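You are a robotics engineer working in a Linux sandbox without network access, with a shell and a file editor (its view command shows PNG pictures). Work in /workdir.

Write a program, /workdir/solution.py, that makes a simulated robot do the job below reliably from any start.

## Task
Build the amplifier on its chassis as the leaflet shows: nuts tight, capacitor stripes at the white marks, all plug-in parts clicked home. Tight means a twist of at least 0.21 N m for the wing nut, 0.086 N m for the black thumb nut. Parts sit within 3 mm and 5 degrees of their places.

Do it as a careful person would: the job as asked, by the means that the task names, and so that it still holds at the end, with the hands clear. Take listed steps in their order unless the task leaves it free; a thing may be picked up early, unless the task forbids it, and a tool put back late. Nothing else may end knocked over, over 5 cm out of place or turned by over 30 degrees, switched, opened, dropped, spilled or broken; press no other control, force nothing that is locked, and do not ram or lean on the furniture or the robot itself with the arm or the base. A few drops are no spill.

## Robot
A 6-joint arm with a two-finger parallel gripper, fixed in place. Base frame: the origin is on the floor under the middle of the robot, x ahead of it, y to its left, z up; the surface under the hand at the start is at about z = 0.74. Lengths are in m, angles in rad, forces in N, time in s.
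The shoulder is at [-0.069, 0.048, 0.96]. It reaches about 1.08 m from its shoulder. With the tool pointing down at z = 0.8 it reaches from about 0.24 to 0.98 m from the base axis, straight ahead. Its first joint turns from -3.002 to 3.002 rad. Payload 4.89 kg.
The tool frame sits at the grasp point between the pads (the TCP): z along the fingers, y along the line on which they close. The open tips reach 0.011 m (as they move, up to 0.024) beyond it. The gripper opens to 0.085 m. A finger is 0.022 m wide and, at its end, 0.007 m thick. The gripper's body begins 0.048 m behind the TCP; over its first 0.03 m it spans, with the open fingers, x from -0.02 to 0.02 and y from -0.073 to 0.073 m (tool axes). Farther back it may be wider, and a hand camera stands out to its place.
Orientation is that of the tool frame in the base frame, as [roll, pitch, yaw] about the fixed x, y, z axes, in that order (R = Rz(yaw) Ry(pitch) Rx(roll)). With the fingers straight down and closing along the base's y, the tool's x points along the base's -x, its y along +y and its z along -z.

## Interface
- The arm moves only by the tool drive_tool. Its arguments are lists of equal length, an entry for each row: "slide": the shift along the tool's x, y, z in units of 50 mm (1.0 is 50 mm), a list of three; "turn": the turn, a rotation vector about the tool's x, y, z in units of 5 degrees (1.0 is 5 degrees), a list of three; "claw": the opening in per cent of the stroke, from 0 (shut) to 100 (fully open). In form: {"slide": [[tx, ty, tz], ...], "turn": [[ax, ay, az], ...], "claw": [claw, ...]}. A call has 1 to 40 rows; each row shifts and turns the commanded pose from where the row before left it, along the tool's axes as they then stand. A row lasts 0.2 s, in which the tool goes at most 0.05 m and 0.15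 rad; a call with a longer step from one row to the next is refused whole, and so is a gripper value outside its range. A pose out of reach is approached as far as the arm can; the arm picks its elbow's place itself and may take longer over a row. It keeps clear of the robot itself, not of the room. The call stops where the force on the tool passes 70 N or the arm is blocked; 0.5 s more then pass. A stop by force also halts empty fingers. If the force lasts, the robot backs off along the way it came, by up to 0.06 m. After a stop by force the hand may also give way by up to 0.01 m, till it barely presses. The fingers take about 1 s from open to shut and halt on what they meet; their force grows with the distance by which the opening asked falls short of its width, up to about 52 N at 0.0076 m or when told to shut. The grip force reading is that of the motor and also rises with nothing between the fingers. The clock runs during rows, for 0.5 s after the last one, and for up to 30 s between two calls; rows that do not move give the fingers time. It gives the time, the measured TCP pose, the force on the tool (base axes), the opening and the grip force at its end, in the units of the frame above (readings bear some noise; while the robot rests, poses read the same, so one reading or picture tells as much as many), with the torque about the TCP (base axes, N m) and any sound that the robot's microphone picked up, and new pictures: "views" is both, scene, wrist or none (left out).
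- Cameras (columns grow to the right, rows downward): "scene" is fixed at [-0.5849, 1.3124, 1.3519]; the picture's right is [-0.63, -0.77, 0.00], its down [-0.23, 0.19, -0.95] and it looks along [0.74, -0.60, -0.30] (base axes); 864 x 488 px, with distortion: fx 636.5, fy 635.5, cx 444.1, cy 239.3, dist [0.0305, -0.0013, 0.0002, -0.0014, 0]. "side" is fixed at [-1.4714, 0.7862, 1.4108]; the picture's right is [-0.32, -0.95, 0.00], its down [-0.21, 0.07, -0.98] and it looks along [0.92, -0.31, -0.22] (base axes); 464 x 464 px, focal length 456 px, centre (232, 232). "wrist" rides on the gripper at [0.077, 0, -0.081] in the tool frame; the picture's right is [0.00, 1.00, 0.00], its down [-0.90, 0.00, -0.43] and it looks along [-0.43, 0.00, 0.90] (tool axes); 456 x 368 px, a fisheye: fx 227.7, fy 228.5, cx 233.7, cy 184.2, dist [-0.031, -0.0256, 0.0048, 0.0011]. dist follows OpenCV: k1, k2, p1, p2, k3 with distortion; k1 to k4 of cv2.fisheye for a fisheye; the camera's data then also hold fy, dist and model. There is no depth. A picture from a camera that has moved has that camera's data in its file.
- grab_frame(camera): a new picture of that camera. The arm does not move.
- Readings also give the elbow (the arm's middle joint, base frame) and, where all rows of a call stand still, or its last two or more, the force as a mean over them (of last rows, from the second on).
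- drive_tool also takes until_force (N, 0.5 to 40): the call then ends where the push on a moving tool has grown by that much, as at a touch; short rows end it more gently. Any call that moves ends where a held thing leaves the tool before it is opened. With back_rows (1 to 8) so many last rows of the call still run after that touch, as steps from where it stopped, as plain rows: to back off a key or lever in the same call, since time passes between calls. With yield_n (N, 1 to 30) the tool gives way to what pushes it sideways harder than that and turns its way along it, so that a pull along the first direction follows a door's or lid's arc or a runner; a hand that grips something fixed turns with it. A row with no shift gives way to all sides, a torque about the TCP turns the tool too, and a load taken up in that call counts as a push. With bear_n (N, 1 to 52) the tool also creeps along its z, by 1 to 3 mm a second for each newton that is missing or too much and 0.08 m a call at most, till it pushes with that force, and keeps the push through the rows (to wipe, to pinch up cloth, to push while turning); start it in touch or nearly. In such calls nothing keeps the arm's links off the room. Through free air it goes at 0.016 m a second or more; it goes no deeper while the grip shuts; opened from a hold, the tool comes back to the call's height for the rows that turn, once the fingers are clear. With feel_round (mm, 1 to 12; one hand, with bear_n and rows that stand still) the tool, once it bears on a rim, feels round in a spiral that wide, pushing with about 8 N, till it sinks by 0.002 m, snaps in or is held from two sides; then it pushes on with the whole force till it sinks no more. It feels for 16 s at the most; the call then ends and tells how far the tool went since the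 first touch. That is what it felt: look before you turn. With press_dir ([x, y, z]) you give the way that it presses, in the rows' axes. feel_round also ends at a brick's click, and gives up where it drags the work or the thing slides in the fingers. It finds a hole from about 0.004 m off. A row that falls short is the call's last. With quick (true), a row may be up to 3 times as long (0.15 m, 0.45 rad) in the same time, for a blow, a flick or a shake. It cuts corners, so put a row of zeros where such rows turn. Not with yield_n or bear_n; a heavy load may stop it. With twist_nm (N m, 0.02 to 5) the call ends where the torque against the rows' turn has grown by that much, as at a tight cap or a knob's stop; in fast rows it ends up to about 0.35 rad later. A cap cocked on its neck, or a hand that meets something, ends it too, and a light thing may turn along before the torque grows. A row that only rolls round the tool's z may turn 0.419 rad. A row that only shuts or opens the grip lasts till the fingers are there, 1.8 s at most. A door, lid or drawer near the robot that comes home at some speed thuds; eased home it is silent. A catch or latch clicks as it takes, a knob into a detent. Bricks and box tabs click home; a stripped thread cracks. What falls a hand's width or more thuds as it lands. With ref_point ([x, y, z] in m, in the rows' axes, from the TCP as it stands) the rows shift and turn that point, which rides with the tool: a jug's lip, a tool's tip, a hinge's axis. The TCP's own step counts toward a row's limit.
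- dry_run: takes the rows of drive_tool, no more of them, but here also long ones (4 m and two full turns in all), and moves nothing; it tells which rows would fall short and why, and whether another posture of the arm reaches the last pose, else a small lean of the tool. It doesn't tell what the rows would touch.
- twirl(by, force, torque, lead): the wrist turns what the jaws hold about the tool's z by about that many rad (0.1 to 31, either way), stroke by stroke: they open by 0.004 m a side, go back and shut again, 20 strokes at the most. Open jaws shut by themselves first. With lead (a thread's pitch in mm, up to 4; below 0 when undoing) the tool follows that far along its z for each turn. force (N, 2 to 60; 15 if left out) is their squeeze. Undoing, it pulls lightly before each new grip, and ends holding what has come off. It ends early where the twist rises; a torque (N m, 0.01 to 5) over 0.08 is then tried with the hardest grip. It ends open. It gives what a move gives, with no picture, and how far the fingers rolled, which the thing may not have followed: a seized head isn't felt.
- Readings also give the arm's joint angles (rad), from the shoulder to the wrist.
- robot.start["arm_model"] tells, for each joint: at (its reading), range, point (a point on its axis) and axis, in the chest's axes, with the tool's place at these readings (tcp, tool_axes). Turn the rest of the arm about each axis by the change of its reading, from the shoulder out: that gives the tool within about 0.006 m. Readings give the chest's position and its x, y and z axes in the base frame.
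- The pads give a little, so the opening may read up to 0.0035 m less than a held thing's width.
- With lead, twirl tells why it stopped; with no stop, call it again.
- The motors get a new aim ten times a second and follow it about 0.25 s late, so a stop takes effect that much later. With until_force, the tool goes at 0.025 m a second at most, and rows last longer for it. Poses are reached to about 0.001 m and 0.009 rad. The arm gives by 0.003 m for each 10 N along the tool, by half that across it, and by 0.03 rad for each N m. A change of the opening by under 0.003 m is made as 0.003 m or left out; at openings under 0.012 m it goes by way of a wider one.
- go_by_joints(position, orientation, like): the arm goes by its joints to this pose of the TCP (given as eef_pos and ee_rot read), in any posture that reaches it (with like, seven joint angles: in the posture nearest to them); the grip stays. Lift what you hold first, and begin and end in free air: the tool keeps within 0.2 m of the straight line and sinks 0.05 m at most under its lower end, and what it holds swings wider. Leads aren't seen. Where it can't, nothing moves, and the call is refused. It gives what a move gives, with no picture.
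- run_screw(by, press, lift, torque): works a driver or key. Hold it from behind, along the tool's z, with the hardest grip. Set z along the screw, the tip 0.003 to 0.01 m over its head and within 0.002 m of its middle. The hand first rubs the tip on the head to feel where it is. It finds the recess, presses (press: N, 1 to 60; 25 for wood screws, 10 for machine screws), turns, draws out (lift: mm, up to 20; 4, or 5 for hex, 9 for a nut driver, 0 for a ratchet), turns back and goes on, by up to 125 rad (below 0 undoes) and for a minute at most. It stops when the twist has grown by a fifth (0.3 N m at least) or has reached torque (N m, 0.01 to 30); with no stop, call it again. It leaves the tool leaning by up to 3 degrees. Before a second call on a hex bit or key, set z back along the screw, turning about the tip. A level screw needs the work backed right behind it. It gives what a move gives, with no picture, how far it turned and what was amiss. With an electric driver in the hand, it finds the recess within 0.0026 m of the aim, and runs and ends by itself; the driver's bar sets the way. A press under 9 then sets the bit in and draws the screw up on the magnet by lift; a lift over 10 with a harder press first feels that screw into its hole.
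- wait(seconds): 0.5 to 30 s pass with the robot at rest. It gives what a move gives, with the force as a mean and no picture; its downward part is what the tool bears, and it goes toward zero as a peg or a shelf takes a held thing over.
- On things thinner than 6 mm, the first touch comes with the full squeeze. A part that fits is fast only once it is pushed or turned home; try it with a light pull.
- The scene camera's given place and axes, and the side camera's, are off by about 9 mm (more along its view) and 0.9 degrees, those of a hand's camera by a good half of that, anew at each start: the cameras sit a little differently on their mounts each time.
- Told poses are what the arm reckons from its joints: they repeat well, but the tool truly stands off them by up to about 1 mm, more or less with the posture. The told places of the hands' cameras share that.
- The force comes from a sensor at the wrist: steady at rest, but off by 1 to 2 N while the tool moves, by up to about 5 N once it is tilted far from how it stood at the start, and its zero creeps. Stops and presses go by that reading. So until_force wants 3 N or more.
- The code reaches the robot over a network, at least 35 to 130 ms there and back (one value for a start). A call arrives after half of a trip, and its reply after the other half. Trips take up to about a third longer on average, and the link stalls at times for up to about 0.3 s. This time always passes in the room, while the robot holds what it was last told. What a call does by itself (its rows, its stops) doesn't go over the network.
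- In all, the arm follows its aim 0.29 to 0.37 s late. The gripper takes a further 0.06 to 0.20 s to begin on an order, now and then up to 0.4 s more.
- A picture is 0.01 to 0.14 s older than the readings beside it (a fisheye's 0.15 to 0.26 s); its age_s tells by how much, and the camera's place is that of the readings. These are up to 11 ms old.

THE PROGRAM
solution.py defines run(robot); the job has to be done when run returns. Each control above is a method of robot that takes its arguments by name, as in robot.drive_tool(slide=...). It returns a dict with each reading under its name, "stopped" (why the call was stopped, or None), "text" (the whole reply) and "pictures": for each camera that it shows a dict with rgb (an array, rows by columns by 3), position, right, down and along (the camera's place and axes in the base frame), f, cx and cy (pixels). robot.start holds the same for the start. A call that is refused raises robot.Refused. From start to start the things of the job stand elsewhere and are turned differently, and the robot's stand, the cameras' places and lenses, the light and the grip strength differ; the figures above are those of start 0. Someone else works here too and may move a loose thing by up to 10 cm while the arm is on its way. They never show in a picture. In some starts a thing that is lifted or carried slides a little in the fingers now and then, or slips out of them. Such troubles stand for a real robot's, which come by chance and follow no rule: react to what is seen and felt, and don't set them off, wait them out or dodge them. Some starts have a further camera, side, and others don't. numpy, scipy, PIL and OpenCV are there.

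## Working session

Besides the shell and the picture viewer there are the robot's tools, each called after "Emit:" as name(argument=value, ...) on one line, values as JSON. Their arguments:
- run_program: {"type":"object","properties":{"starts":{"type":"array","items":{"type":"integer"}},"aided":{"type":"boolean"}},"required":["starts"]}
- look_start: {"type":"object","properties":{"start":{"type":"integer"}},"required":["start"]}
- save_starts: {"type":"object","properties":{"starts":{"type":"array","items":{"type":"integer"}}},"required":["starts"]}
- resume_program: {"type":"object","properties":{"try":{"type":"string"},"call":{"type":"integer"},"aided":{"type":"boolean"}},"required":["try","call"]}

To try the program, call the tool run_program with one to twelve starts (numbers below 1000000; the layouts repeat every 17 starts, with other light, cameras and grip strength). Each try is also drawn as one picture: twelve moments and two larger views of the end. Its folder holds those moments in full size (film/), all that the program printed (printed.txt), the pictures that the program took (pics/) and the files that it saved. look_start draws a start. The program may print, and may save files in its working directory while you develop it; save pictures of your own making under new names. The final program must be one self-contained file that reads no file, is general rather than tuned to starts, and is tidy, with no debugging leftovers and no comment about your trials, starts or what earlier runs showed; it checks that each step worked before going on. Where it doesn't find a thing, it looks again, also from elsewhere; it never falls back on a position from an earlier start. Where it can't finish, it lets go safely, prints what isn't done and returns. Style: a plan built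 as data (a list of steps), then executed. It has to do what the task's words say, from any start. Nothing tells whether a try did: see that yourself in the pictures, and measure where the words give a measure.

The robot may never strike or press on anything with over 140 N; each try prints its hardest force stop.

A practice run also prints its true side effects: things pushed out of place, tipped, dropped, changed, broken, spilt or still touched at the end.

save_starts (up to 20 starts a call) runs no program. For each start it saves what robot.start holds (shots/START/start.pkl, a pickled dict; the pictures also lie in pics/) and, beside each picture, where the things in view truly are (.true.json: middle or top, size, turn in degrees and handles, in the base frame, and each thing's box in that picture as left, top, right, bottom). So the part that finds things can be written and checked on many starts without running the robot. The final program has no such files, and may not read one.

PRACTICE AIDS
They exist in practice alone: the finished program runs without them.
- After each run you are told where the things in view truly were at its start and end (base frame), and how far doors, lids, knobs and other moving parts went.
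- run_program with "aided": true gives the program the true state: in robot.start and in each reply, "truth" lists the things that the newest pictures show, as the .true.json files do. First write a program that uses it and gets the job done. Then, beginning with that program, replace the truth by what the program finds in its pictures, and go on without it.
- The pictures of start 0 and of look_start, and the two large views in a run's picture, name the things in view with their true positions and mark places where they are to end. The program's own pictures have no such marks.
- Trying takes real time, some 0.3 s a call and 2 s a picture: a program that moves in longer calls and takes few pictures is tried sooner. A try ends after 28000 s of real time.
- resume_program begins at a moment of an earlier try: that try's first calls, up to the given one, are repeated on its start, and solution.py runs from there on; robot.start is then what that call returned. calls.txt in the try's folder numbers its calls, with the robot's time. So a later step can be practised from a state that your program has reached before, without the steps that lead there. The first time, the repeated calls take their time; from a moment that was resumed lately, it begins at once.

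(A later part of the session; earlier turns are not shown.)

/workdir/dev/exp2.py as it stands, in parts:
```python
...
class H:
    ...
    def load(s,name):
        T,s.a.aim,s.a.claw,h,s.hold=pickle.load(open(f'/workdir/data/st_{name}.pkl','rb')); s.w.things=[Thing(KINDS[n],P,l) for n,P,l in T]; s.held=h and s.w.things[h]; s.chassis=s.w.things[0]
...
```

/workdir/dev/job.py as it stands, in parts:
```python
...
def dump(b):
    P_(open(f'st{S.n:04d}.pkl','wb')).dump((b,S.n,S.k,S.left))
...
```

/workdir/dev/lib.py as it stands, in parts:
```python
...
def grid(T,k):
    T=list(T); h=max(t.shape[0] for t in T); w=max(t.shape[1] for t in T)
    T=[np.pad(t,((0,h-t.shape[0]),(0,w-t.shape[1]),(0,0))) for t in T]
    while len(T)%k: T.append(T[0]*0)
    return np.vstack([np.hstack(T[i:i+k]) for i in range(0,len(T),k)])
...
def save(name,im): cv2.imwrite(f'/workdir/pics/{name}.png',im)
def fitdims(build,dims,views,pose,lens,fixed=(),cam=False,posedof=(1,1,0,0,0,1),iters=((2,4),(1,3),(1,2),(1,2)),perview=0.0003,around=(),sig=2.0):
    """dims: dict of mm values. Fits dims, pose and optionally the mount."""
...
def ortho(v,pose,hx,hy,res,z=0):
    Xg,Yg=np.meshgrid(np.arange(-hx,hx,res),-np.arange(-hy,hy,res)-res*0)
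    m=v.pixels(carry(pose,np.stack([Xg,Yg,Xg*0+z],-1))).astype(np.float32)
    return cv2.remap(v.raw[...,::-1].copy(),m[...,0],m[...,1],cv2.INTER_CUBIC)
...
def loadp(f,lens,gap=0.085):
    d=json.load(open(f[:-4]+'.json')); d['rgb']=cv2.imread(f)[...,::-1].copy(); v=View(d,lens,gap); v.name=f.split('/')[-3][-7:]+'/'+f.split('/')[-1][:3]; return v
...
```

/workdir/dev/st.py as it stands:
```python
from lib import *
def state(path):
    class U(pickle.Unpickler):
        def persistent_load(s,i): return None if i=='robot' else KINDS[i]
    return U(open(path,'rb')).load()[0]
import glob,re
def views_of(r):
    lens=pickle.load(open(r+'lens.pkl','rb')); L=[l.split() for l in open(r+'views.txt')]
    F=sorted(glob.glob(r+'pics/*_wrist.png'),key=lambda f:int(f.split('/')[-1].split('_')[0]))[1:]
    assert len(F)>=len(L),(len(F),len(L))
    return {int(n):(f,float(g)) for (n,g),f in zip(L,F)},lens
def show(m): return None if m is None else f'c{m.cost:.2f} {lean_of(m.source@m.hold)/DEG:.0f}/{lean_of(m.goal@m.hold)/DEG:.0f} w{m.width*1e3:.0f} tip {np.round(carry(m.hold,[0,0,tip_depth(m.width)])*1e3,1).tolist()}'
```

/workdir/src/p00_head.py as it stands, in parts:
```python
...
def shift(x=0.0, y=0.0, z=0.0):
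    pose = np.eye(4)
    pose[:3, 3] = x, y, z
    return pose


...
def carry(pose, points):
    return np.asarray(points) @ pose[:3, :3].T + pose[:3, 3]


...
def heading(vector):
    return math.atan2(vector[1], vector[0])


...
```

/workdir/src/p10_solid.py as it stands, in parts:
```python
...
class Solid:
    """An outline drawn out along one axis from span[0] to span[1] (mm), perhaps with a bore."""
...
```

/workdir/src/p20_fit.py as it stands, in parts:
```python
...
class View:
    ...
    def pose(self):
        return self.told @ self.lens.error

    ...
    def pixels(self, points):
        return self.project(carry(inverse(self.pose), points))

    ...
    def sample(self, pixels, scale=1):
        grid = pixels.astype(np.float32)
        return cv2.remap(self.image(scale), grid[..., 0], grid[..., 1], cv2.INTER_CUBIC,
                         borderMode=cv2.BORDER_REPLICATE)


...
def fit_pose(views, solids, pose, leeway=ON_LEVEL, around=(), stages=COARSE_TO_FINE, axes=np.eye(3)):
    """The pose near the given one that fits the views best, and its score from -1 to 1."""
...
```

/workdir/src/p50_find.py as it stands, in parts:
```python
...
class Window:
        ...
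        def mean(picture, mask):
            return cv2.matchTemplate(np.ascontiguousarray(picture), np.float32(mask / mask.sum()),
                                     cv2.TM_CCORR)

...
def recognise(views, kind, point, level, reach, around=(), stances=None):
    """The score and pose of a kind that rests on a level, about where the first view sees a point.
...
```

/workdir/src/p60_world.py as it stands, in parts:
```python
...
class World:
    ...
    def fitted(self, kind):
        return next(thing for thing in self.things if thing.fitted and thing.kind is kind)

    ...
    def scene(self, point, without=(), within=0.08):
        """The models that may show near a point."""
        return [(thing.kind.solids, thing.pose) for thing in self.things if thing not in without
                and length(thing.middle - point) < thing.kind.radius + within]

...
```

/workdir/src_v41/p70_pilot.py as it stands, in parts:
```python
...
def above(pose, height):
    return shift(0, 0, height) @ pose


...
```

```bash
cd /workdir/dev; cat > t_stripe2.py <<'E'
from st import *
T=[]
for s,n in ((56,1102),(56,1163),(48,930),(53,938),(57,1152),(46,1061)):
    r=f'/workdir/runs/042_start{s}/'; V,lens=views_of(r); calls=sorted(V); L=open(r+'log.txt').read().split('\n')
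    b=state(sorted(glob.glob(r+'st*.pkl'))[-1]); C=b.scout.chassis.pose
    l=[l for l in L if l.startswith(f'{n}  examine')][0]; at_=np.array(eval(re.search(r'at (\[.*?\])',l)[1]))*MM
    cs=[c for c in calls if n-3<=c][:4]; vs=[loadp(V[c][0],lens,V[c][1]) for c in cs]
    lk,P=recognise(vs[:2],CAPACITOR,carry(C,at_),b.world.level,.004,(),[UPRIGHT]); P,f=fit_pose(vs[:2],CAPACITOR.solids,P)
    for v in vs[:3]:
        Q,_=fit_pose([v],CAPACITOR.solids[:1],P,ON_LEVEL[:5]+(1e-6,))
        Q=P
        o=ortho(v,Q,.016,.016,.00016,.0395); o=(255*(o/255.)**.6).astype(np.uint8); cv2.circle(o,(100,100),75,(0,255,0),1); cv2.line(o,(100,100),(200,100),(0,0,255),1); T.append(o)
    v=vs[3]; board=b.world.fitted(BOARD); y=40 if 'back' in [l for l in L if '== ' in l and int(l.split()[0])<n][-1] else -40
    P=above(board.pose@at(-15,y,2.5),.02); Q,f=fit_pose([v],CAPACITOR.solids[:1],P,(.002,.002,.001,1e-6,1e-6,1e-6))
    o=ortho(v,Q,.016,.016,.00016,.0395); o=(255*(o/255.)**.5).astype(np.uint8); cv2.circle(o,(100,100),75,(0,255,0),1); cv2.line(o,(100,100),(200,100),(0,0,255),1); T.append(o)
save('c_caps',grid(T,8))
E
python t_stripe2.py
```

```text
(no output)
```

View /workdir/pics/c_caps.png

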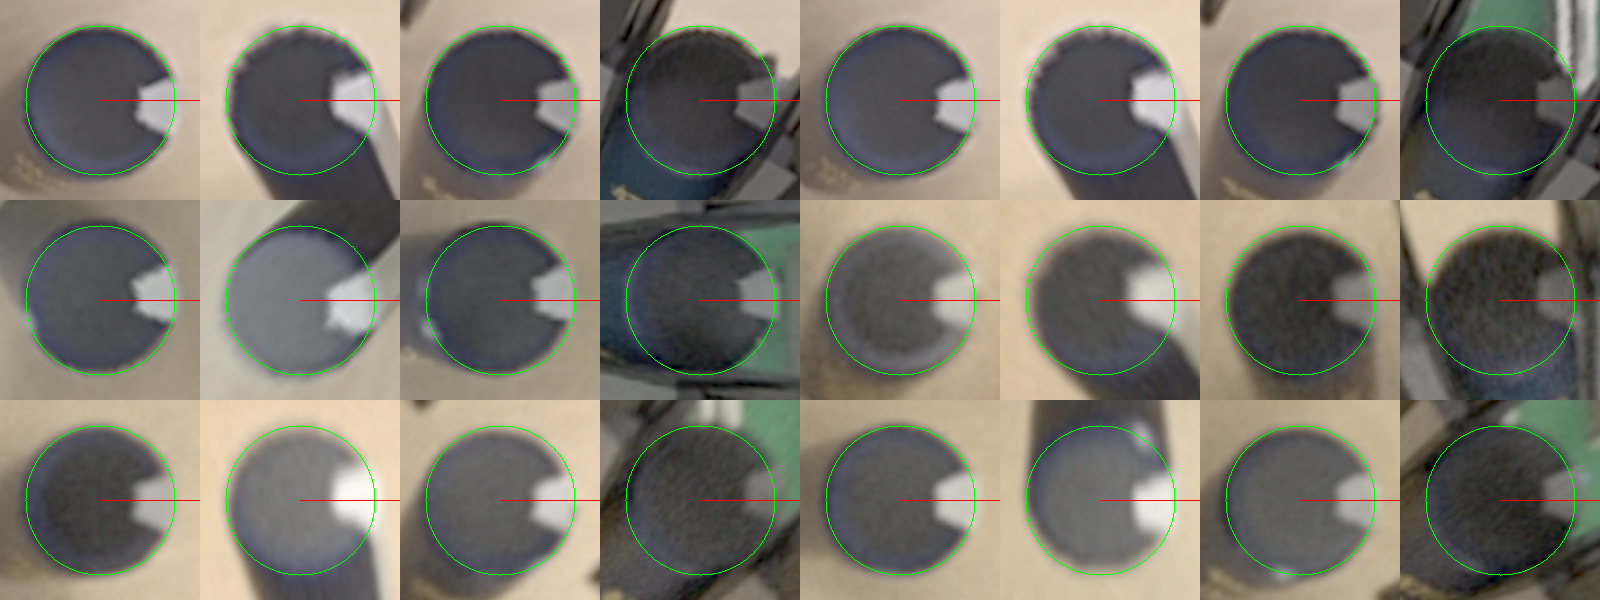

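```bash
cd /workdir/dev; cat > t_stripe3.py <<'E'
from st import *
ANG=np.arange(120)*3*DEG
def stripe_seen(view,pose):
    ring=np.array([np.c_[r*np.cos(ANG),np.sin(ANG)*r,np.full(120,39.5)] for r in (7,8,9,10)])*MM
    light=view.sample(view.pixels(carry(pose,ring))).mean((0,2))
    light-=np.median(light)
    peak=(np.cos(ANG-ANG[:,None])>math.cos(20*DEG))@light/13
    near=np.cos(ANG-ANG[peak.argmax()])>0.7
    w=near*np.clip(2*light/peak.max()-0.5,0,1)
    return peak.max(),heading([w@np.cos(ANG),w@np.sin(ANG)])
def rim(view,pose):
    "centre by the steepest rise of light outwards"
    for _ in range(3):
        R=np.arange(9,15.01,.25); pts=np.stack([R[:,None]*np.cos(ANG),R[:,None]*np.sin(ANG),np.full((len(R),120),39.3)],-1)*MM
        light=view.sample(view.pixels(carry(pose,pts))).mean(2); lo,hi=light[:4].mean(0),light[-4:].mean(0)
        r=15.125-.25*np.clip((light-lo)/np.maximum(hi-lo,1),0,1).sum(0); w=np.clip(hi-lo-25,0,30)
        A=np.c_[np.cos(ANG),np.sin(ANG),np.ones(120)]; x=np.array([0,0,12.1])
        for k in range(4):
            ww=w/(1+((r-A@x)/.4)**2); x=np.linalg.solve(A.T@(A*ww[:,None])+np.diag([1,1,30.]),A.T@(ww*r)+[0,0,30*12.1])
        pose=pose@shift(x[0]*MM,x[1]*MM,0)
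    return pose,x[2]
LID=[Solid('navy',24.2,(38.8,39.3))]
D=[]
for s in (46,47,48,51,53,54,56,57):
    r=f'/workdir/runs/042_start{s}/'; V,lens=views_of(r); calls=sorted(V); L=open(r+'log.txt').read().split('\n')
    b=state(sorted(glob.glob(r+'st*.pkl'))[-1]); C=b.scout.chassis.pose
    for l in L:
        if 'examine capacitor' in l and l.endswith('tilt 0'):
            n=int(l.split()[0]); at_=np.array(eval(re.search(r'at (\[.*?\])',l)[1]))*MM
            cs=[c for c in calls if n-3<=c][:3]; vs=[loadp(V[c][0],lens,V[c][1]) for c in cs]
            lk,P=recognise(vs[:2],CAPACITOR,carry(C,at_),b.world.level,.004,(),[UPRIGHT]); P,f=fit_pose(vs,CAPACITOR.solids,P)
            a=[stripe_seen(v,P)[1] for v in vs]
            b_=[stripe_seen(v,fit_pose([v],LID,P,ON_LEVEL[:5]+(1e-6,),[(CAPACITOR.solids[:1],above(P,-.0003))])[0])[1] for v in vs]
            Q=[rim(v,P) for v in vs]; c=[stripe_seen(v,q[0])[1] for v,q in zip(vs,Q)]
            D.append(np.array([a,b_,c])/DEG); print(s,n,*np.round(D[-1],1),np.round([q[1] for q in Q],1))
D=np.array(D); print('sd between views',D.std(2,ddof=1).mean(0),'sd of means',D.mean(2).std(0))
E
python t_stripe3.py
```

```text
46 1000 [ 1.4 -4.5  3.1] [ 0.8 -8.3  3.8] [  0.1 -11.3   4.2] [12.5 12.6 12.4]
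46 1061 [ 0.5 -5.   0.9] [ -0.9 -10.    2.6] [ -0.5 -11.    2.4] [12.4 12.5 12.4]
47 974 [0.8 1.8 0.3] [-2.6  5.5  2. ] [-1.4  7.6  2.4] [12.4 12.4 12.3]
47 1033 [ 2.6 -0.5  1.8] [1.5 0.3 5. ] [  0.4 -10.1   4.7] [12.5 12.6 12.5]
48 930 [ 5.6 -4.7  6.3] [0.9 5.6 3.6] [ 1.7 -2.   4.2] [12.4 12.5 12.5]
48 994 [ 1.2 -2.   3.8] [ 1.9 -9.3  3.4] [  2.3 -10.7   7.2] [12.3 12.4 12.6]
51 997 [ 1.6 -4.9  3.5] [ 0.3 -9.   3.3] [-0.3 -7.2  3.4] [12.4 12.1 12.4]
51 1056 [-1.5  4.6  1.8] [-0.3  7.6  3.5] [-0.   7.3  3.8] [12.4 12.2 12.4]
53 938 [1.4 5.5 2.2] [ 3.5 10.4  6.9] [5.1 9.4 6.3] [12.4 12.3 12.2]
53 1000 [ 0.2 -4.6 -0.6] [ -0.9 -11.4   1.1] [ -1.  -13.2   0.2] [12.3 12.6 12.3]
54 1002 [ 1.8 -6.7 13.5] [ 5.   3.3 15.4] [ 3.4 -5.  15.2] [12.4 12.6 12.1]
54 1107 [1.4 2.4 2.4] [3.5 3.8 4. ] [5.3 4.  7.4] [12.4 12.3 12.5]
54 1165 [-1.1  2.2 -0.4] [-0.6  5.7  2.2] [0.2 6.7 2.8] [12.3 12.3 12.2]
56 1102 [-4.7  1.2 -2.6] [-3.3  1.1 -0.3] [-2.6  4.5  0.7] [12.4 12.4 12.4]
56 1163 [-2.7  3.3 -1.9] [-1.7  3.5  0. ] [-1.6  6.   1.3] [12.4 12.3 12.4]
57 1061 [-1.4  5.3  0.7] [0.2 9.7 3.8] [0.7 9.8 2.3] [12.3 12.2 12.2]
57 1152 [-2.2  5.6 -1.7] [-1.4  6.4  1.2] [-0.9  8.7  2.3] [12.3 12.4 12.3]
sd between views [3.3703 4.2748 5.3212] sd of means [1.4536 3.1838 3.1786]
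```

```bash
cd /workdir/dev; cat > t_stripe4.py <<'E'
from st import *
ANG=np.arange(120)*3*DEG
def stripe_seen(view,pose,z):
    ring=np.array([np.c_[r*np.cos(ANG),np.sin(ANG)*r,np.full(120,z)] for r in (7.5,8.5,9.5)])*MM
    light=view.sample(view.pixels(carry(pose,ring))).mean((0,2))
    light-=np.median(light)
    peak=(np.cos(ANG-ANG[:,None])>math.cos(20*DEG))@light/13
    near=np.cos(ANG-ANG[peak.argmax()])>0.7
    w=near*np.clip(2*light/peak.max()-0.5,0,1)
    return peak.max(),heading([w@np.cos(ANG),w@np.sin(ANG)])
def rim(view,pose,z,R0):
    for _ in range(3):
        R=np.arange(9,16.01,.25); pts=np.stack([R[:,None]*np.cos(ANG),R[:,None]*np.sin(ANG),np.full((len(R),120),z)],-1)*MM
        light=view.sample(view.pixels(carry(pose,pts))).mean(2); lo,hi=light[:4].mean(0),light[-4:].mean(0)
        r=16.125-.25*np.clip((light-lo)/np.maximum(hi-lo,1),0,1).sum(0); w=np.clip(hi-lo-25,0,30)
        A=np.c_[np.cos(ANG),np.sin(ANG),np.ones(120)]; x=np.array([0,0,R0])
        for k in range(4):
            ww=w/(1+((r-A@x)/.4)**2); x=np.linalg.solve(A.T@(A*ww[:,None])+np.diag([1,1,30.]),A.T@(ww*r)+[0,0,30*R0])
        pose=pose@shift(x[0]*MM,x[1]*MM,0)
    return pose,x[2]
S=[]
for s in (46,47,48,51,53,54,56,57):
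    r=f'/workdir/runs/042_start{s}/'; V,lens=views_of(r); calls=sorted(V); L=open(r+'log.txt').read().split('\n')
    b=state(sorted(glob.glob(r+'st*.pkl'))[-1]); C=b.scout.chassis.pose
    for l in L:
        if 'examine capacitor' in l and l.endswith('tilt 0') and not l.startswith('1002  ex'):
            n=int(l.split()[0]); at_=np.array(eval(re.search(r'at (\[.*?\])',l)[1]))*MM
            cs=[c for c in calls if n-3<=c][:3]; vs=[loadp(V[c][0],lens,V[c][1]) for c in cs]
            lk,P=recognise(vs[:2],CAPACITOR,carry(C,at_),b.world.level,.004,(),[UPRIGHT]); P,f=fit_pose(vs,CAPACITOR.solids,P); S.append((s,n,vs,P))
pickle.dump(S,open('caps.pkl','wb'))
for zs in (39.5,40,40.5,41,41.5,42):
    D=np.array([[stripe_seen(v,P,zs)[1] for v in vs] for s,n,vs,P in S])/DEG; print('joint',zs,D.std(1,ddof=1).mean().round(2),D.mean(0).round(1))
for zr in (38,39,40):
    Q=[[rim(v,P,zr,12.45)[0] for v in vs] for s,n,vs,P in S]
    for zs in (39.5,40,40.5,41,41.5):
        D=np.array([[stripe_seen(v,q,zs)[1] for v,q in zip(x[2],qq)] for x,qq in zip(S,Q)])/DEG; print(zr,zs,D.std(1,ddof=1).mean().round(2),D.mean(0).round(1),(D[:,0]-D[:,2]).std().round(2),(D[:,0]-D[:,1]).std().round(2))
E
python t_stripe4.py
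```

```text
joint 39.5 2.95 [0.2 0.3 1.3]
joint 40 1.55 [-0.   0.1 -0. ]
joint 40.5 1.7 [-0.3 -0.2 -1.3]
joint 41 3.21 [-0.6 -0.4 -2.7]
joint 41.5 4.86 [-0.8 -0.7 -4. ]
joint 42 6.44 [-1.1 -0.8 -5.2]
38 39.5 1.05 [-0.1 -0.8  0.5] 0.85 1.59
38 40 2.26 [-0.3 -1.1 -0.8] 0.75 4.23
38 40.5 4.03 [-0.6 -1.3 -2.1] 0.77 7.35
38 41 5.67 [-0.8 -1.4 -3.4] 0.91 10.34
38 41.5 22.83 [-1.1  8.4 -4.7] 1.04 65.85
39 39.5 3.95 [ 0.5 -0.3  3.2] 1.11 6.73
39 40 2.06 [ 0.2 -0.6  1.9] 0.99 3.36
39 40.5 1.07 [-0.  -0.8  0.6] 0.87 1.62
39 41 2.32 [-0.3 -1.1 -0.7] 0.78 4.3
39 41.5 4.11 [-0.5 -1.3 -2.1] 0.79 7.46
40 39.5 7.95 [1.  0.3 5.8] 1.47 13.86
40 40 5.95 [ 0.7 -0.1  4.6] 1.29 10.3
40 40.5 3.96 [ 0.5 -0.3  3.2] 1.14 6.76
40 41 2.09 [ 0.3 -0.6  2. ] 1.01 3.35
40 41.5 1.09 [ 0.  -0.8  0.6] 0.91 1.65
```

```bash
cd /workdir/dev; cat > t_stripe5.py <<'E'
from st import *
T=[]
for s in (56,48,57,47):
    r=f'/workdir/runs/042_start{s}/'; V,lens=views_of(r); calls=sorted(V)
    b=state(sorted(glob.glob(r+'st*.pkl'))[-1]); board=b.world.fitted(BOARD)
    v=loadp(V[calls[-1]][0],lens)
    P,f=fit_pose([v],BOARD.solids,board.pose,around=b.world.scene(board.middle,[board],.2))
    for y in (40,-40):
        o=ortho(v,P@at(-15,y,2.5),.024,.024,.00012,.0402); o=(255*(o/255.)**.6).astype(np.uint8); cv2.circle(o,(200,200),104,(0,255,0),1); cv2.line(o,(200,200),(400,200),(0,0,255),1); T.append(o)
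save('c_caps',grid(T,4))
E
python t_stripe5.py
```

```text
(no output)
```

View /workdir/pics/c_caps.png

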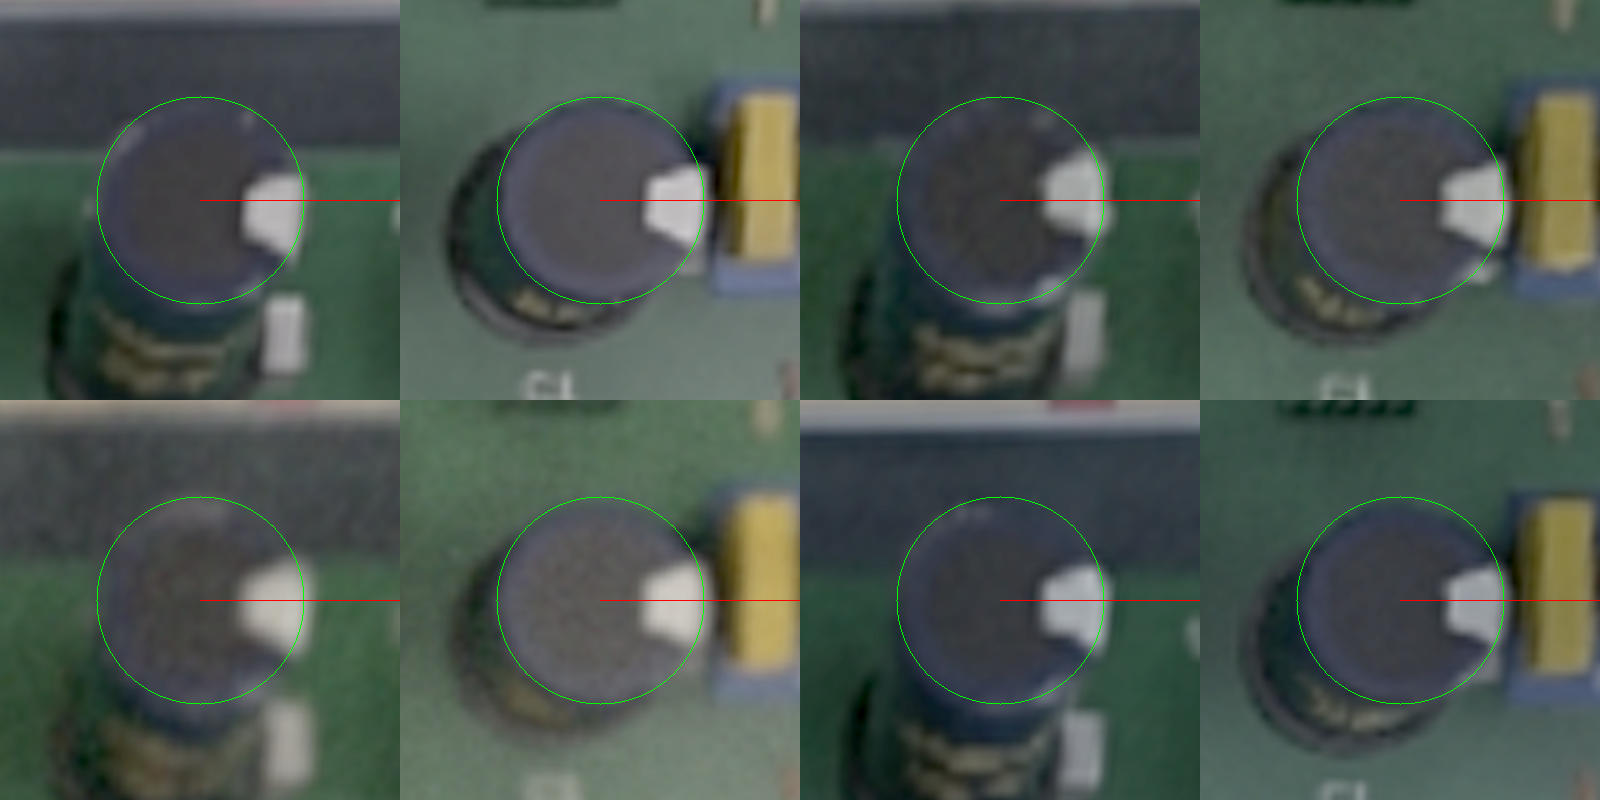

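```bash
cd /workdir/dev; cat > t_capdims.py <<'E'
from st import *
S=pickle.load(open('caps.pkl','rb'))
def build(d,h,zs,ri,wi,ro,wo):
    return [Solid('navy',d,(0,h)),Solid('white',[(ri,-wi),(ro,-wo),(ro,wo),(ri,wi)],(h-.5,zs))]
for s,n,vs,P in S[::3]:
    fitdims(build,dict(d=24.5,h=38.8,zs=40.2,ri=5.5,wi=2.5,ro=11.8,wo=5),vs,P,vs[0].lens,perview=0.0002)
E
python t_capdims.py | grep -v rms
```

```text
d=23.93, h=38.89(±0.2), zs=40.33(±0.3), ri=5.77(±0.2), wi=2.58(±0.4), ro=12.14(±0.2), wo=4.94(±0.4)
d=23.66, h=39.66(±0.2), zs=40.04(±0.2), ri=6.16(±0.2), wi=2.58(±0.3), ro=12.41(±0.2), wo=4.60(±0.4)
d=24.32, h=38.45(±0.2), zs=40.68(±0.3), ri=5.89(±0.2), wi=2.61(±0.2), ro=11.42(±0.2), wo=4.51(±0.2)
d=23.65, h=38.77(±0.2), zs=40.12(±0.3), ri=5.68(±0.3), wi=3.04(±0.4), ro=12.09(±0.3), wo=4.28(±0.5)
d=24.43, h=38.73(±0.2), zs=40.32(±0.3), ri=5.95(±0.2), wi=2.66(±0.4), ro=12.28(±0.2), wo=4.29(±0.5)
d=23.92, h=38.77(±0.2), zs=39.88(±0.3), ri=5.69(±0.2), wi=2.68(±0.3), ro=12.70(±0.2), wo=5.08(±0.4)
```

```bash
cd /workdir; for d in runs/03[0-9]_* runs/04[0-9]_*; do [ -f $d/log.txt ] || continue; n=$(grep -c "^[0-9]* == " $d/log.txt); awk -v d=$(basename $d) -v n=$n '/ == /{step=$3" "$4} /stop:.*left the tool/{print d, n, $1, step, $6, $7} /has slid|has left the fingers/{print d,n,$1,step,"SLID/LEFT"}' $d/log.txt; done; echo; for d in runs/03[0-9]_* runs/04[0-9]_*; do [ -f $d/log.txt ] && grep -c "  take cost" $d/log.txt; done | awk '{s+=$1} END{print s,"takes",NR,"runs"}'
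```

```text
038_start3 9 897 wing nut 1: the
038_start3 9 941 wing nut 9: the
040_start34 6 46 rubber pad 1: the
040_start34 6 105 rubber pad 2: the
040_start35 6 45 rubber pad 1: the
040_start35 6 59 rubber pad 1: the
040_start35 6 87 rubber pad 1: the
040_start36 5 99 rubber pad 1: the
040_start36 5 raise rubber pad SLID/LEFT
040_start36 5 lib.Setback: rubber pad SLID/LEFT
040_start37 6 129 rubber pad 1: the
040_start38 6 59 rubber pad 1: the
040_start38 6 105 rubber pad 4: the
040_start39 6 58 rubber pad 1: the
040_start42 6 117 rubber pad 1: the
040_start43 6 97 rubber pad 1: the
040_start44 9 47 rubber pad 3: the
040_start44 9 76 rubber pad 1: the
040_start45 14 89 rubber pad 1: the
040_start45 14 103 rubber pad 1: the
041_start35 6 49 rubber pad 23: the
041_start39 22 100 ring transformer SLID/LEFT
041_start39 22 125 ring transformer SLID/LEFT
041_start39 22 151 ring transformer SLID/LEFT
041_start42 10 97 ring transformer 6: the
042_start47 20 880 fuse cover 4: the
042_start49 9 176 wing nut 6: the
042_start50 9 198 wing nut 15: the
042_start52 18 49 rubber pad 10: the
042_start52 18 411 back thumb 4: the
042_start56 22 1263 right amplifier SLID/LEFT
042_start57 22 1382 orange knob SLID/LEFT
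042_start57 22 1414 orange knob SLID/LEFT
042_start57 22 1447 orange knob SLID/LEFT

536 takes 40 runs
```

```bash
cd /workdir; for x in 041_start35:49 041_start42:97 042_start47:880 042_start52:49 042_start52:411; do d=${x%:*}; n=${x#*:}; echo "--- $x"; grep -B4 -A4 "^$n   stop" runs/$d/log.txt | grep -E "examine|take|hover|stop|enter" | cut -c1-170; done; echo; sed -n '/== orange/,$p' runs/042_start57/log.txt | grep -E "hold|take|!!|examine" | cut -c1-200;  sed -n '/== right amp/,/== control/p' runs/042_start56/log.txt | cut -c1-200
```

```text
--- 041_start35:49
39  examine rubber pad->rubber pad merit 1.28 at [-306.2, -55.2, 22.0] moved [-2.2, -2.0, -0.0] z [-0.0, -0.0, 1.0]  | true ubber pad d[-0.1, -1.7, -0.4] tilt 0
39  take cost -0.70 lean 0/0 w56 tip [-0.0, 0.0, 4.0]
48    hover [0.0, 0.1, -0.0] 0.64 gap 0.0557 F [-0.5, 0.3, 0.1]
49   stop: stopped in row 23: the held thing left the tool; the command [-0.1, 0.3, -0.3] 0.0504
49 !! Setback: the arm stopped: stopped in row 23: the held thing left the tool; the commanded pose is now the measured one.
54  enter 2 views rubber pad [] 1s
54  examine rubber pad->rubber pad merit 0.38 at [-136.0, -8.6, 2.0] moved [-19.5, 6.7, -0.0] z [0.0, 0.0, 1.0] DOUBT 
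--- 041_start42:97
87  examine ring transformer->ring transformer merit 1.10 at [-343.6, -203.5, 15.1] moved [0.2, -0.8, -0.0] z [-0.0, -0.0, 1.0]  | true ansformer d[0.1, 0.2, 0.6] tilt 0
87  take cost -1.00 lean 0/0 w58 tip [-0.0, 0.0, 24.0]
96    hover [-0.0, 0.0, -0.0] 0.52 gap 0.0562 F [-0.1, 0.2, -3.6]
97   stop: stopped in row 6: the held thing left the tool; the commande [0.0, 0.5, -0.3] 0.0372
97 !! Setback: the arm stopped: stopped in row 6: the held thing left the tool; the commanded pose is now the measured one.
102  enter 2 views ring transformer [(0.6, [-308.4, -154.4, 15.1])] 0s
102  examine ring transformer->ring transformer merit -0.88 at [-244.1, -86.5, 15.1] moved [0.0, 0.0, 0.0] z [0.0, 0.0, -1.0] DOUBT 
--- 042_start47:880
870  examine fuse cover->fuse cover merit 1.27 at [330.1, 60.9, 9.2] moved [-0.1, 0.2, -0.0] z [0.0, 0.0, 1.0]  | true use cover d[-0.2, -0.7, 0.3] tilt 0
870  take cost -0.83 lean 0/0 w45 tip [-0.0, 0.0, 2.0]
879    hover [-0.2, -0.3, 0.0] 0.55 gap 0.0452 F [1.3, -1.1, -0.9]
880   stop: stopped in row 4: the held thing left the tool; the commande [0.7, -0.8, -1.4] 0.0253
880 !! Setback: the arm stopped: stopped in row 4: the held thing left the tool; the commanded pose is now the measured one.
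885  enter 2 views fuse cover [(0.66, [341.7, 70.3, 9.2])] 1s
889  examine fuse cover->fuse cover merit 1.44 at [340.7, 69.7, 9.2] moved [-1.2, 0.4, -0.0] z [-0.0, 0.0, 1.0]  | true use cover d[-0.4, 0.1, 0.3] tilt 0
--- 042_start52:49
39  examine rubber pad->rubber pad merit 1.24 at [-306.8, -57.4, 22.0] moved [-1.6, -2.5, -0.0] z [-0.0, -0.0, 1.0]  | true ubber pad d[0.7, 0.2, -0.3] tilt 0
39  take cost -0.70 lean 0/0 w56 tip [0.0, 0.0, -0.0]
48    hover [0.1, -0.1, -0.0] 0.51 gap 0.0547 F [-0.6, -0.4, -0.5]
49   stop: stopped in row 10: the held thing left the tool; the command [0.3, -0.1, 0.0] 0.0499
49 !! Setback: the arm stopped: stopped in row 10: the held thing left the tool; the commanded pose is now the measured one.
54  enter 2 views rubber pad [(0.58, [-185.9, -13.9, 2.0])] 3s
58  examine rubber pad->rubber pad merit 0.97 at [-187.6, -15.6, 10.6] moved [-2.4, 0.0, 8.6] z [0.3, -0.2, 0.9]  | true ubber pad d[0.3, -0.0, -0.7] tilt 19
--- 042_start52:411
402  examine thumb nut->thumb nut merit 1.34 at [-267.5, -117.3, 7.6] moved [0.5, -0.1, -0.0] z [1.0, 0.0, -0.0]  | true thumb nut d[0.5, 0.3, -0.7] tilt 90
402  take cost -0.32 lean 30/60 w16 tip [-1.5, -0.0, 11.1]
411   stop: stopped in row 4: the held thing left the tool; the commande [-0.9, -0.4, -0.3] 0.0
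411 !! Setback: the arm stopped: stopped in row 4: the held thing left the tool; the commanded pose is now the measured one.
416  enter 2 views thumb nut [(0.66, [-244.8, -69.5, 7.6])] 1s
420  examine thumb nut->thumb nut merit 1.15 at [-246.3, -69.7, 7.6] moved [-1.2, 0.9, -0.0] z [1.0, 0.0, 0.0]  | true thumb nut d[0.2, -0.2, 0.3] tilt 90

1369  examine orange knob->orange knob merit 1.24 at [253.4, 118.6, 7.4] moved [0.1, -0.5, -0.0] z [0.0, 0.0, 1.0]  | true bbed knob d[-0.1, -0.9, -0.6] tilt 0
1369  take cost -0.86 lean 0/0 w16 tip [0.0, 0.0, 1.0]
1382   hold [-0.4, -0.0, 0.3] [-0.0, -0.0, 0.0] -0.12 [-2.4, 0.1, 2.6] [0.1, -2.9, 0.0] 0.20 
1382 !! Setback: the orange knob has slid in the fingers.
1401  examine orange knob->orange knob merit 1.28 at [252.4, 116.4, 7.4] moved [-2.5, -0.9, 2.1] z [0.0, -0.0, 1.0]  | true bbed knob d[-0.4, -0.7, -0.6] tilt 0
1401  take cost -0.86 lean 0/0 w16 tip [0.0, 0.0, 1.0]
1414   hold [0.3, 0.1, 0.3] [0.0, -0.0, 0.0] -0.04 [-1.7, 0.0, 2.4] [0.1, -3.7, 0.0] 0.21 
1414 !! Setback: the orange knob has slid in the fingers.
1434  examine orange knob->orange knob merit 1.23 at [251.6, 114.7, 7.4] moved [-2.3, -1.1, 2.0] z [0.0, 0.0, 1.0]  | true bbed knob d[-0.2, -1.3, -0.6] tilt 0
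1434  take cost -0.86 lean 0/0 w16 tip [0.0, 0.0, 1.0]
1447   hold [-0.7, 0.2, 0.2] [0.0, -0.0, 0.0] -0.10 [-2.8, 0.1, 2.7] [0.0, -1.7, 0.0] 0.18 
1447 !! Setback: the orange knob has slid in the fingers.
1466  examine orange knob->orange knob merit 1.27 at [250.4, 112.5, 7.4] moved [-2.1, -0.8, 2.6] z [0.0, -0.0, 1.0]  | true bbed knob d[-0.6, -1.0, -0.6] tilt 0
1466  take cost -0.86 lean 0/0 w16 tip [0.0, 0.0, 1.0]
1479   hold [-0.6, 0.1, 0.3] [0.0, -0.0, 0.0] -0.06 [-3.0, 0.0, 2.9] [0.0, -0.9, 0.0] 0.15 
1498 !! left: 0  real 3476
1222 == right amplifier card clock 2303 real 2767
1226  examine amplifier card->amplifier card merit 0.96 at [521.3, -76.1, 7.1] moved [-1.0, 0.4, 0.0] z [1.0, 0.0, 0.0]  | true fier card d[0.5, -0.4, 0.1] tilt 90
1226  take cost -0.85 lean 0/0 w38 tip [2.0, 0.0, 30.0]
1235    hover [0.1, 0.1, -0.0] 0.50 gap 0.0381 F [-0.7, 0.7, -1.8]
1244   sink -1.2:-0 -2.3:-0 -3.3:-0 -4.3:-0 -4.6:1 -4.6:2 F [-0.2, 0.2, 1.2]
1251  examine amplifier card->amplifier card merit 1.18 at [400.4, -61.5, 7.1] moved [0.7, 0.5, -0.1] z [1.0, -0.0, -0.0]  | true fier card d[0.6, -0.1, 0.1] tilt 90
1251  take cost -0.09 lean 30/60 w38 tip [6.7, 0.0, 27.4]
1260    hover [0.0, 0.0, -0.0] 0.44 gap 0.0381 F [0.9, -0.1, -2.5]
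1263   hold [-0.7, 0.8, 0.5] [0.0, -0.1, -0.2] 0.24 [-2.8, 0.1, 5.3] [0.2, -3.4, -0.2] 0.51 | true fier card d[3.4, -3.4, 0.7] tilt 3
1263 !! Setback: the amplifier card has slid in the fingers.
1273   sink -0.8:0 -1.9:0 -3.0:0 -3.9:0 -4.9:1 -4.9:3 F [1.3, -0.3, 0.9]
1276 == right amplifier card clock 2410 real 2855
1280  examine amplifier card->amplifier card merit 1.14 at [401.0, -59.8, 7.1] moved [0.4, 0.2, 0.2] z [1.0, -0.0, 0.0]  | true fier card d[0.2, 0.7, 0.1] tilt 90
1280  take cost -0.09 lean 30/60 w38 tip [6.7, 0.0, 27.4]
1289    hover [0.0, -0.0, 0.0] 0.42 gap 0.0381 F [1.5, -0.4, -2.4]
1292   hold [0.1, 0.0, 0.5] [-0.0, -0.1, 0.1] 0.59 [0.1, 0.0, 0.8] [0.1, -1.6, 0.1] 0.62 | true fier card d[-0.3, 0.5, 0.6] tilt 0
1293   lined up: off [0.2, -0.1] [2.2, 0.6, 3.2]
1293   base [0.5, -0.1, 0.0] 0.37
1300   heard: snap
1300   sink 8.2:0 7.0:2 6.0:4 5.0:7 3.9:11 1.5:10* F [1.0, -0.5, 7.7]
1304 == control board clock 2460 real 2924
```

```bash
cd /workdir; sed -n '1,/== wing nut/p' runs/042_start52/log.txt | cut -c1-190 | tail -32; ls runs/042_start52/st*
```

```text
58  examine rubber pad->rubber pad merit 0.97 at [-187.6, -15.6, 10.6] moved [-2.4, 0.0, 8.6] z [0.3, -0.2, 0.9]  | true ubber pad d[0.3, -0.0, -0.7] tilt 19
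58  take cost -0.47 lean 19/0 w56 tip [2.0, 0.0, -0.0]
67    hover [-0.2, 0.1, 0.0] 0.59 gap 0.0547 F [0.3, -0.9, -1.1]
76   sink -0.9:-0 -2.2:-0 -2.9:-0 -4.4:-0 -5.0:0 -5.1:3 F [-0.3, -0.7, 2.3]
83  examine rubber pad->rubber pad merit 1.34 at [-229.4, -219.0, 2.0] moved [1.0, 0.6, 0.3] z [0.0, -0.0, 1.0]  | true ubber pad d[0.4, 0.5, -0.3] tilt 0
83  take cost -0.61 lean 0/0 w56 tip [0.0, 0.0, -0.0]
92    hover [0.0, 0.0, -0.0] 0.59 gap 0.0557 F [0.1, -0.8, -1.2]
96   hold [-0.2, -0.2, 0.4] [-0.0, 0.2, 0.0] 0.79 [-0.1, -0.2, 0.2] [-0.2, 0.5, 0.0] 0.79 | true ubber pad d[0.8, 0.6, -1.0] tilt 0
97   lined up: off [-0.1, 0.4] [2.3, -1.9, 3.1]
97   base [0.3, -0.7, 0.0] 0.52
123   sink 22.8:0 20.7:0 18.7:0 17.1:0 15.0:0 13.0:0 11.2:-0 8.8:-0 6.9:-0 4.8:1 2.8:0 0.8:0 -0.5:2 -0.6:5 F [-1.2, -0.4, 5.2]
128 == ring transformer on the pad clock 260 real 348
132  examine ring transformer->ring transformer merit 1.34 at [-129.9, -161.0, 14.9] moved [-0.1, 0.6, -0.0] z [-0.0, -0.0, 1.0]  | true ansformer d[0.3, 0.1, -0.4] tilt 0
132  take cost -1.00 lean 0/0 w58 tip [0.0, 0.0, 6.0]
141    hover [0.1, -0.0, -0.0] 0.74 gap 0.0559 F [-0.1, -0.2, -3.9]
145   hold [0.1, -0.1, 0.1] [-0.0, 0.1, 0.0] 0.69 [1.1, -0.0, -0.6] [-0.1, 1.8, 0.0] 0.70 | true ansformer d[-0.2, 0.8, -0.1] tilt 0
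146   lined up: off [-0.3, 0.0] [0.6, 1.4, 2.8]
146   base [-0.8, -0.6, 0.0] 0.61
170   sink 23.1:1 20.9:0 19.0:-0 16.9:0 14.8:-0 12.9:0 10.9:0 8.9:1 6.9:0 4.8:0 2.5:0 0.7:0 -0.1:3 -0.1:8 F [-0.8, -1.1, 4.9]
174 == clamp disc on the transformer clock 335 real 418
178  examine clamp disc->clamp disc merit 1.10 at [-294.1, 29.3, 22.0] moved [-1.6, -1.4, -0.0] z [-0.0, 0.0, 1.0]  | true lamp disc d[-0.3, 0.5, -0.3] tilt 0
178  take cost -0.44 lean 0/0 w48 tip [-0.0, 0.0, 3.0]
187 !! Setback: the fingers did not close on the clamp disc.
188 == clamp disc on the transformer clock 363 real 440
192  examine clamp disc->clamp disc merit 1.09 at [-301.4, 27.3, 22.0] moved [-6.6, 3.9, -0.0] z [-0.0, -0.0, 1.0]  | true lamp disc d[0.1, 0.4, -0.3] tilt 0
192  take cost -0.44 lean 0/0 w48 tip [0.0, 0.0, 1.0]
202    hover [0.1, 0.0, -0.0] 0.46 gap 0.0475 F [-0.4, -0.9, -1.1]
206   hold [0.6, -0.2, -0.0] [-0.0, 0.0, 0.0] 0.53 [0.6, -0.2, 0.0] [-0.1, -0.2, 0.0] 0.53 | true lamp disc d[-0.4, -0.2, 0.2] tilt 0
207   lined up: off [0.1, 0.3] [1.9, 1.4, 0.3]
207   base [0.0, 0.3, 0.0] 0.62
216   sink 10.6:-0 8.6:-0 6.7:-0 4.7:-0 2.5:-0 0.6:0 0.1:3 0.1:7 F [-1.6, -1.0, 6.7]
221 == wing nut clock 417 real 502
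runs/042_start52/st0035.pkl
runs/042_start52/st0050.pkl
runs/042_start52/st0128.pkl
runs/042_start52/st0174.pkl
runs/042_start52/st0188.pkl
runs/042_start52/st0221.pkl
runs/042_start52/st0367.pkl
runs/042_start52/st0398.pkl
runs/042_start52/st0412.pkl
runs/042_start52/st0677.pkl
runs/042_start52/st0819.pkl
runs/042_start52/st0930.pkl
runs/042_start52/st1028.pkl
runs/042_start52/st1198.pkl
runs/042_start52/st1290.pkl
runs/042_start52/st1422.pkl
runs/042_start52/st1534.pkl
runs/042_start52/st1638.pkl
```

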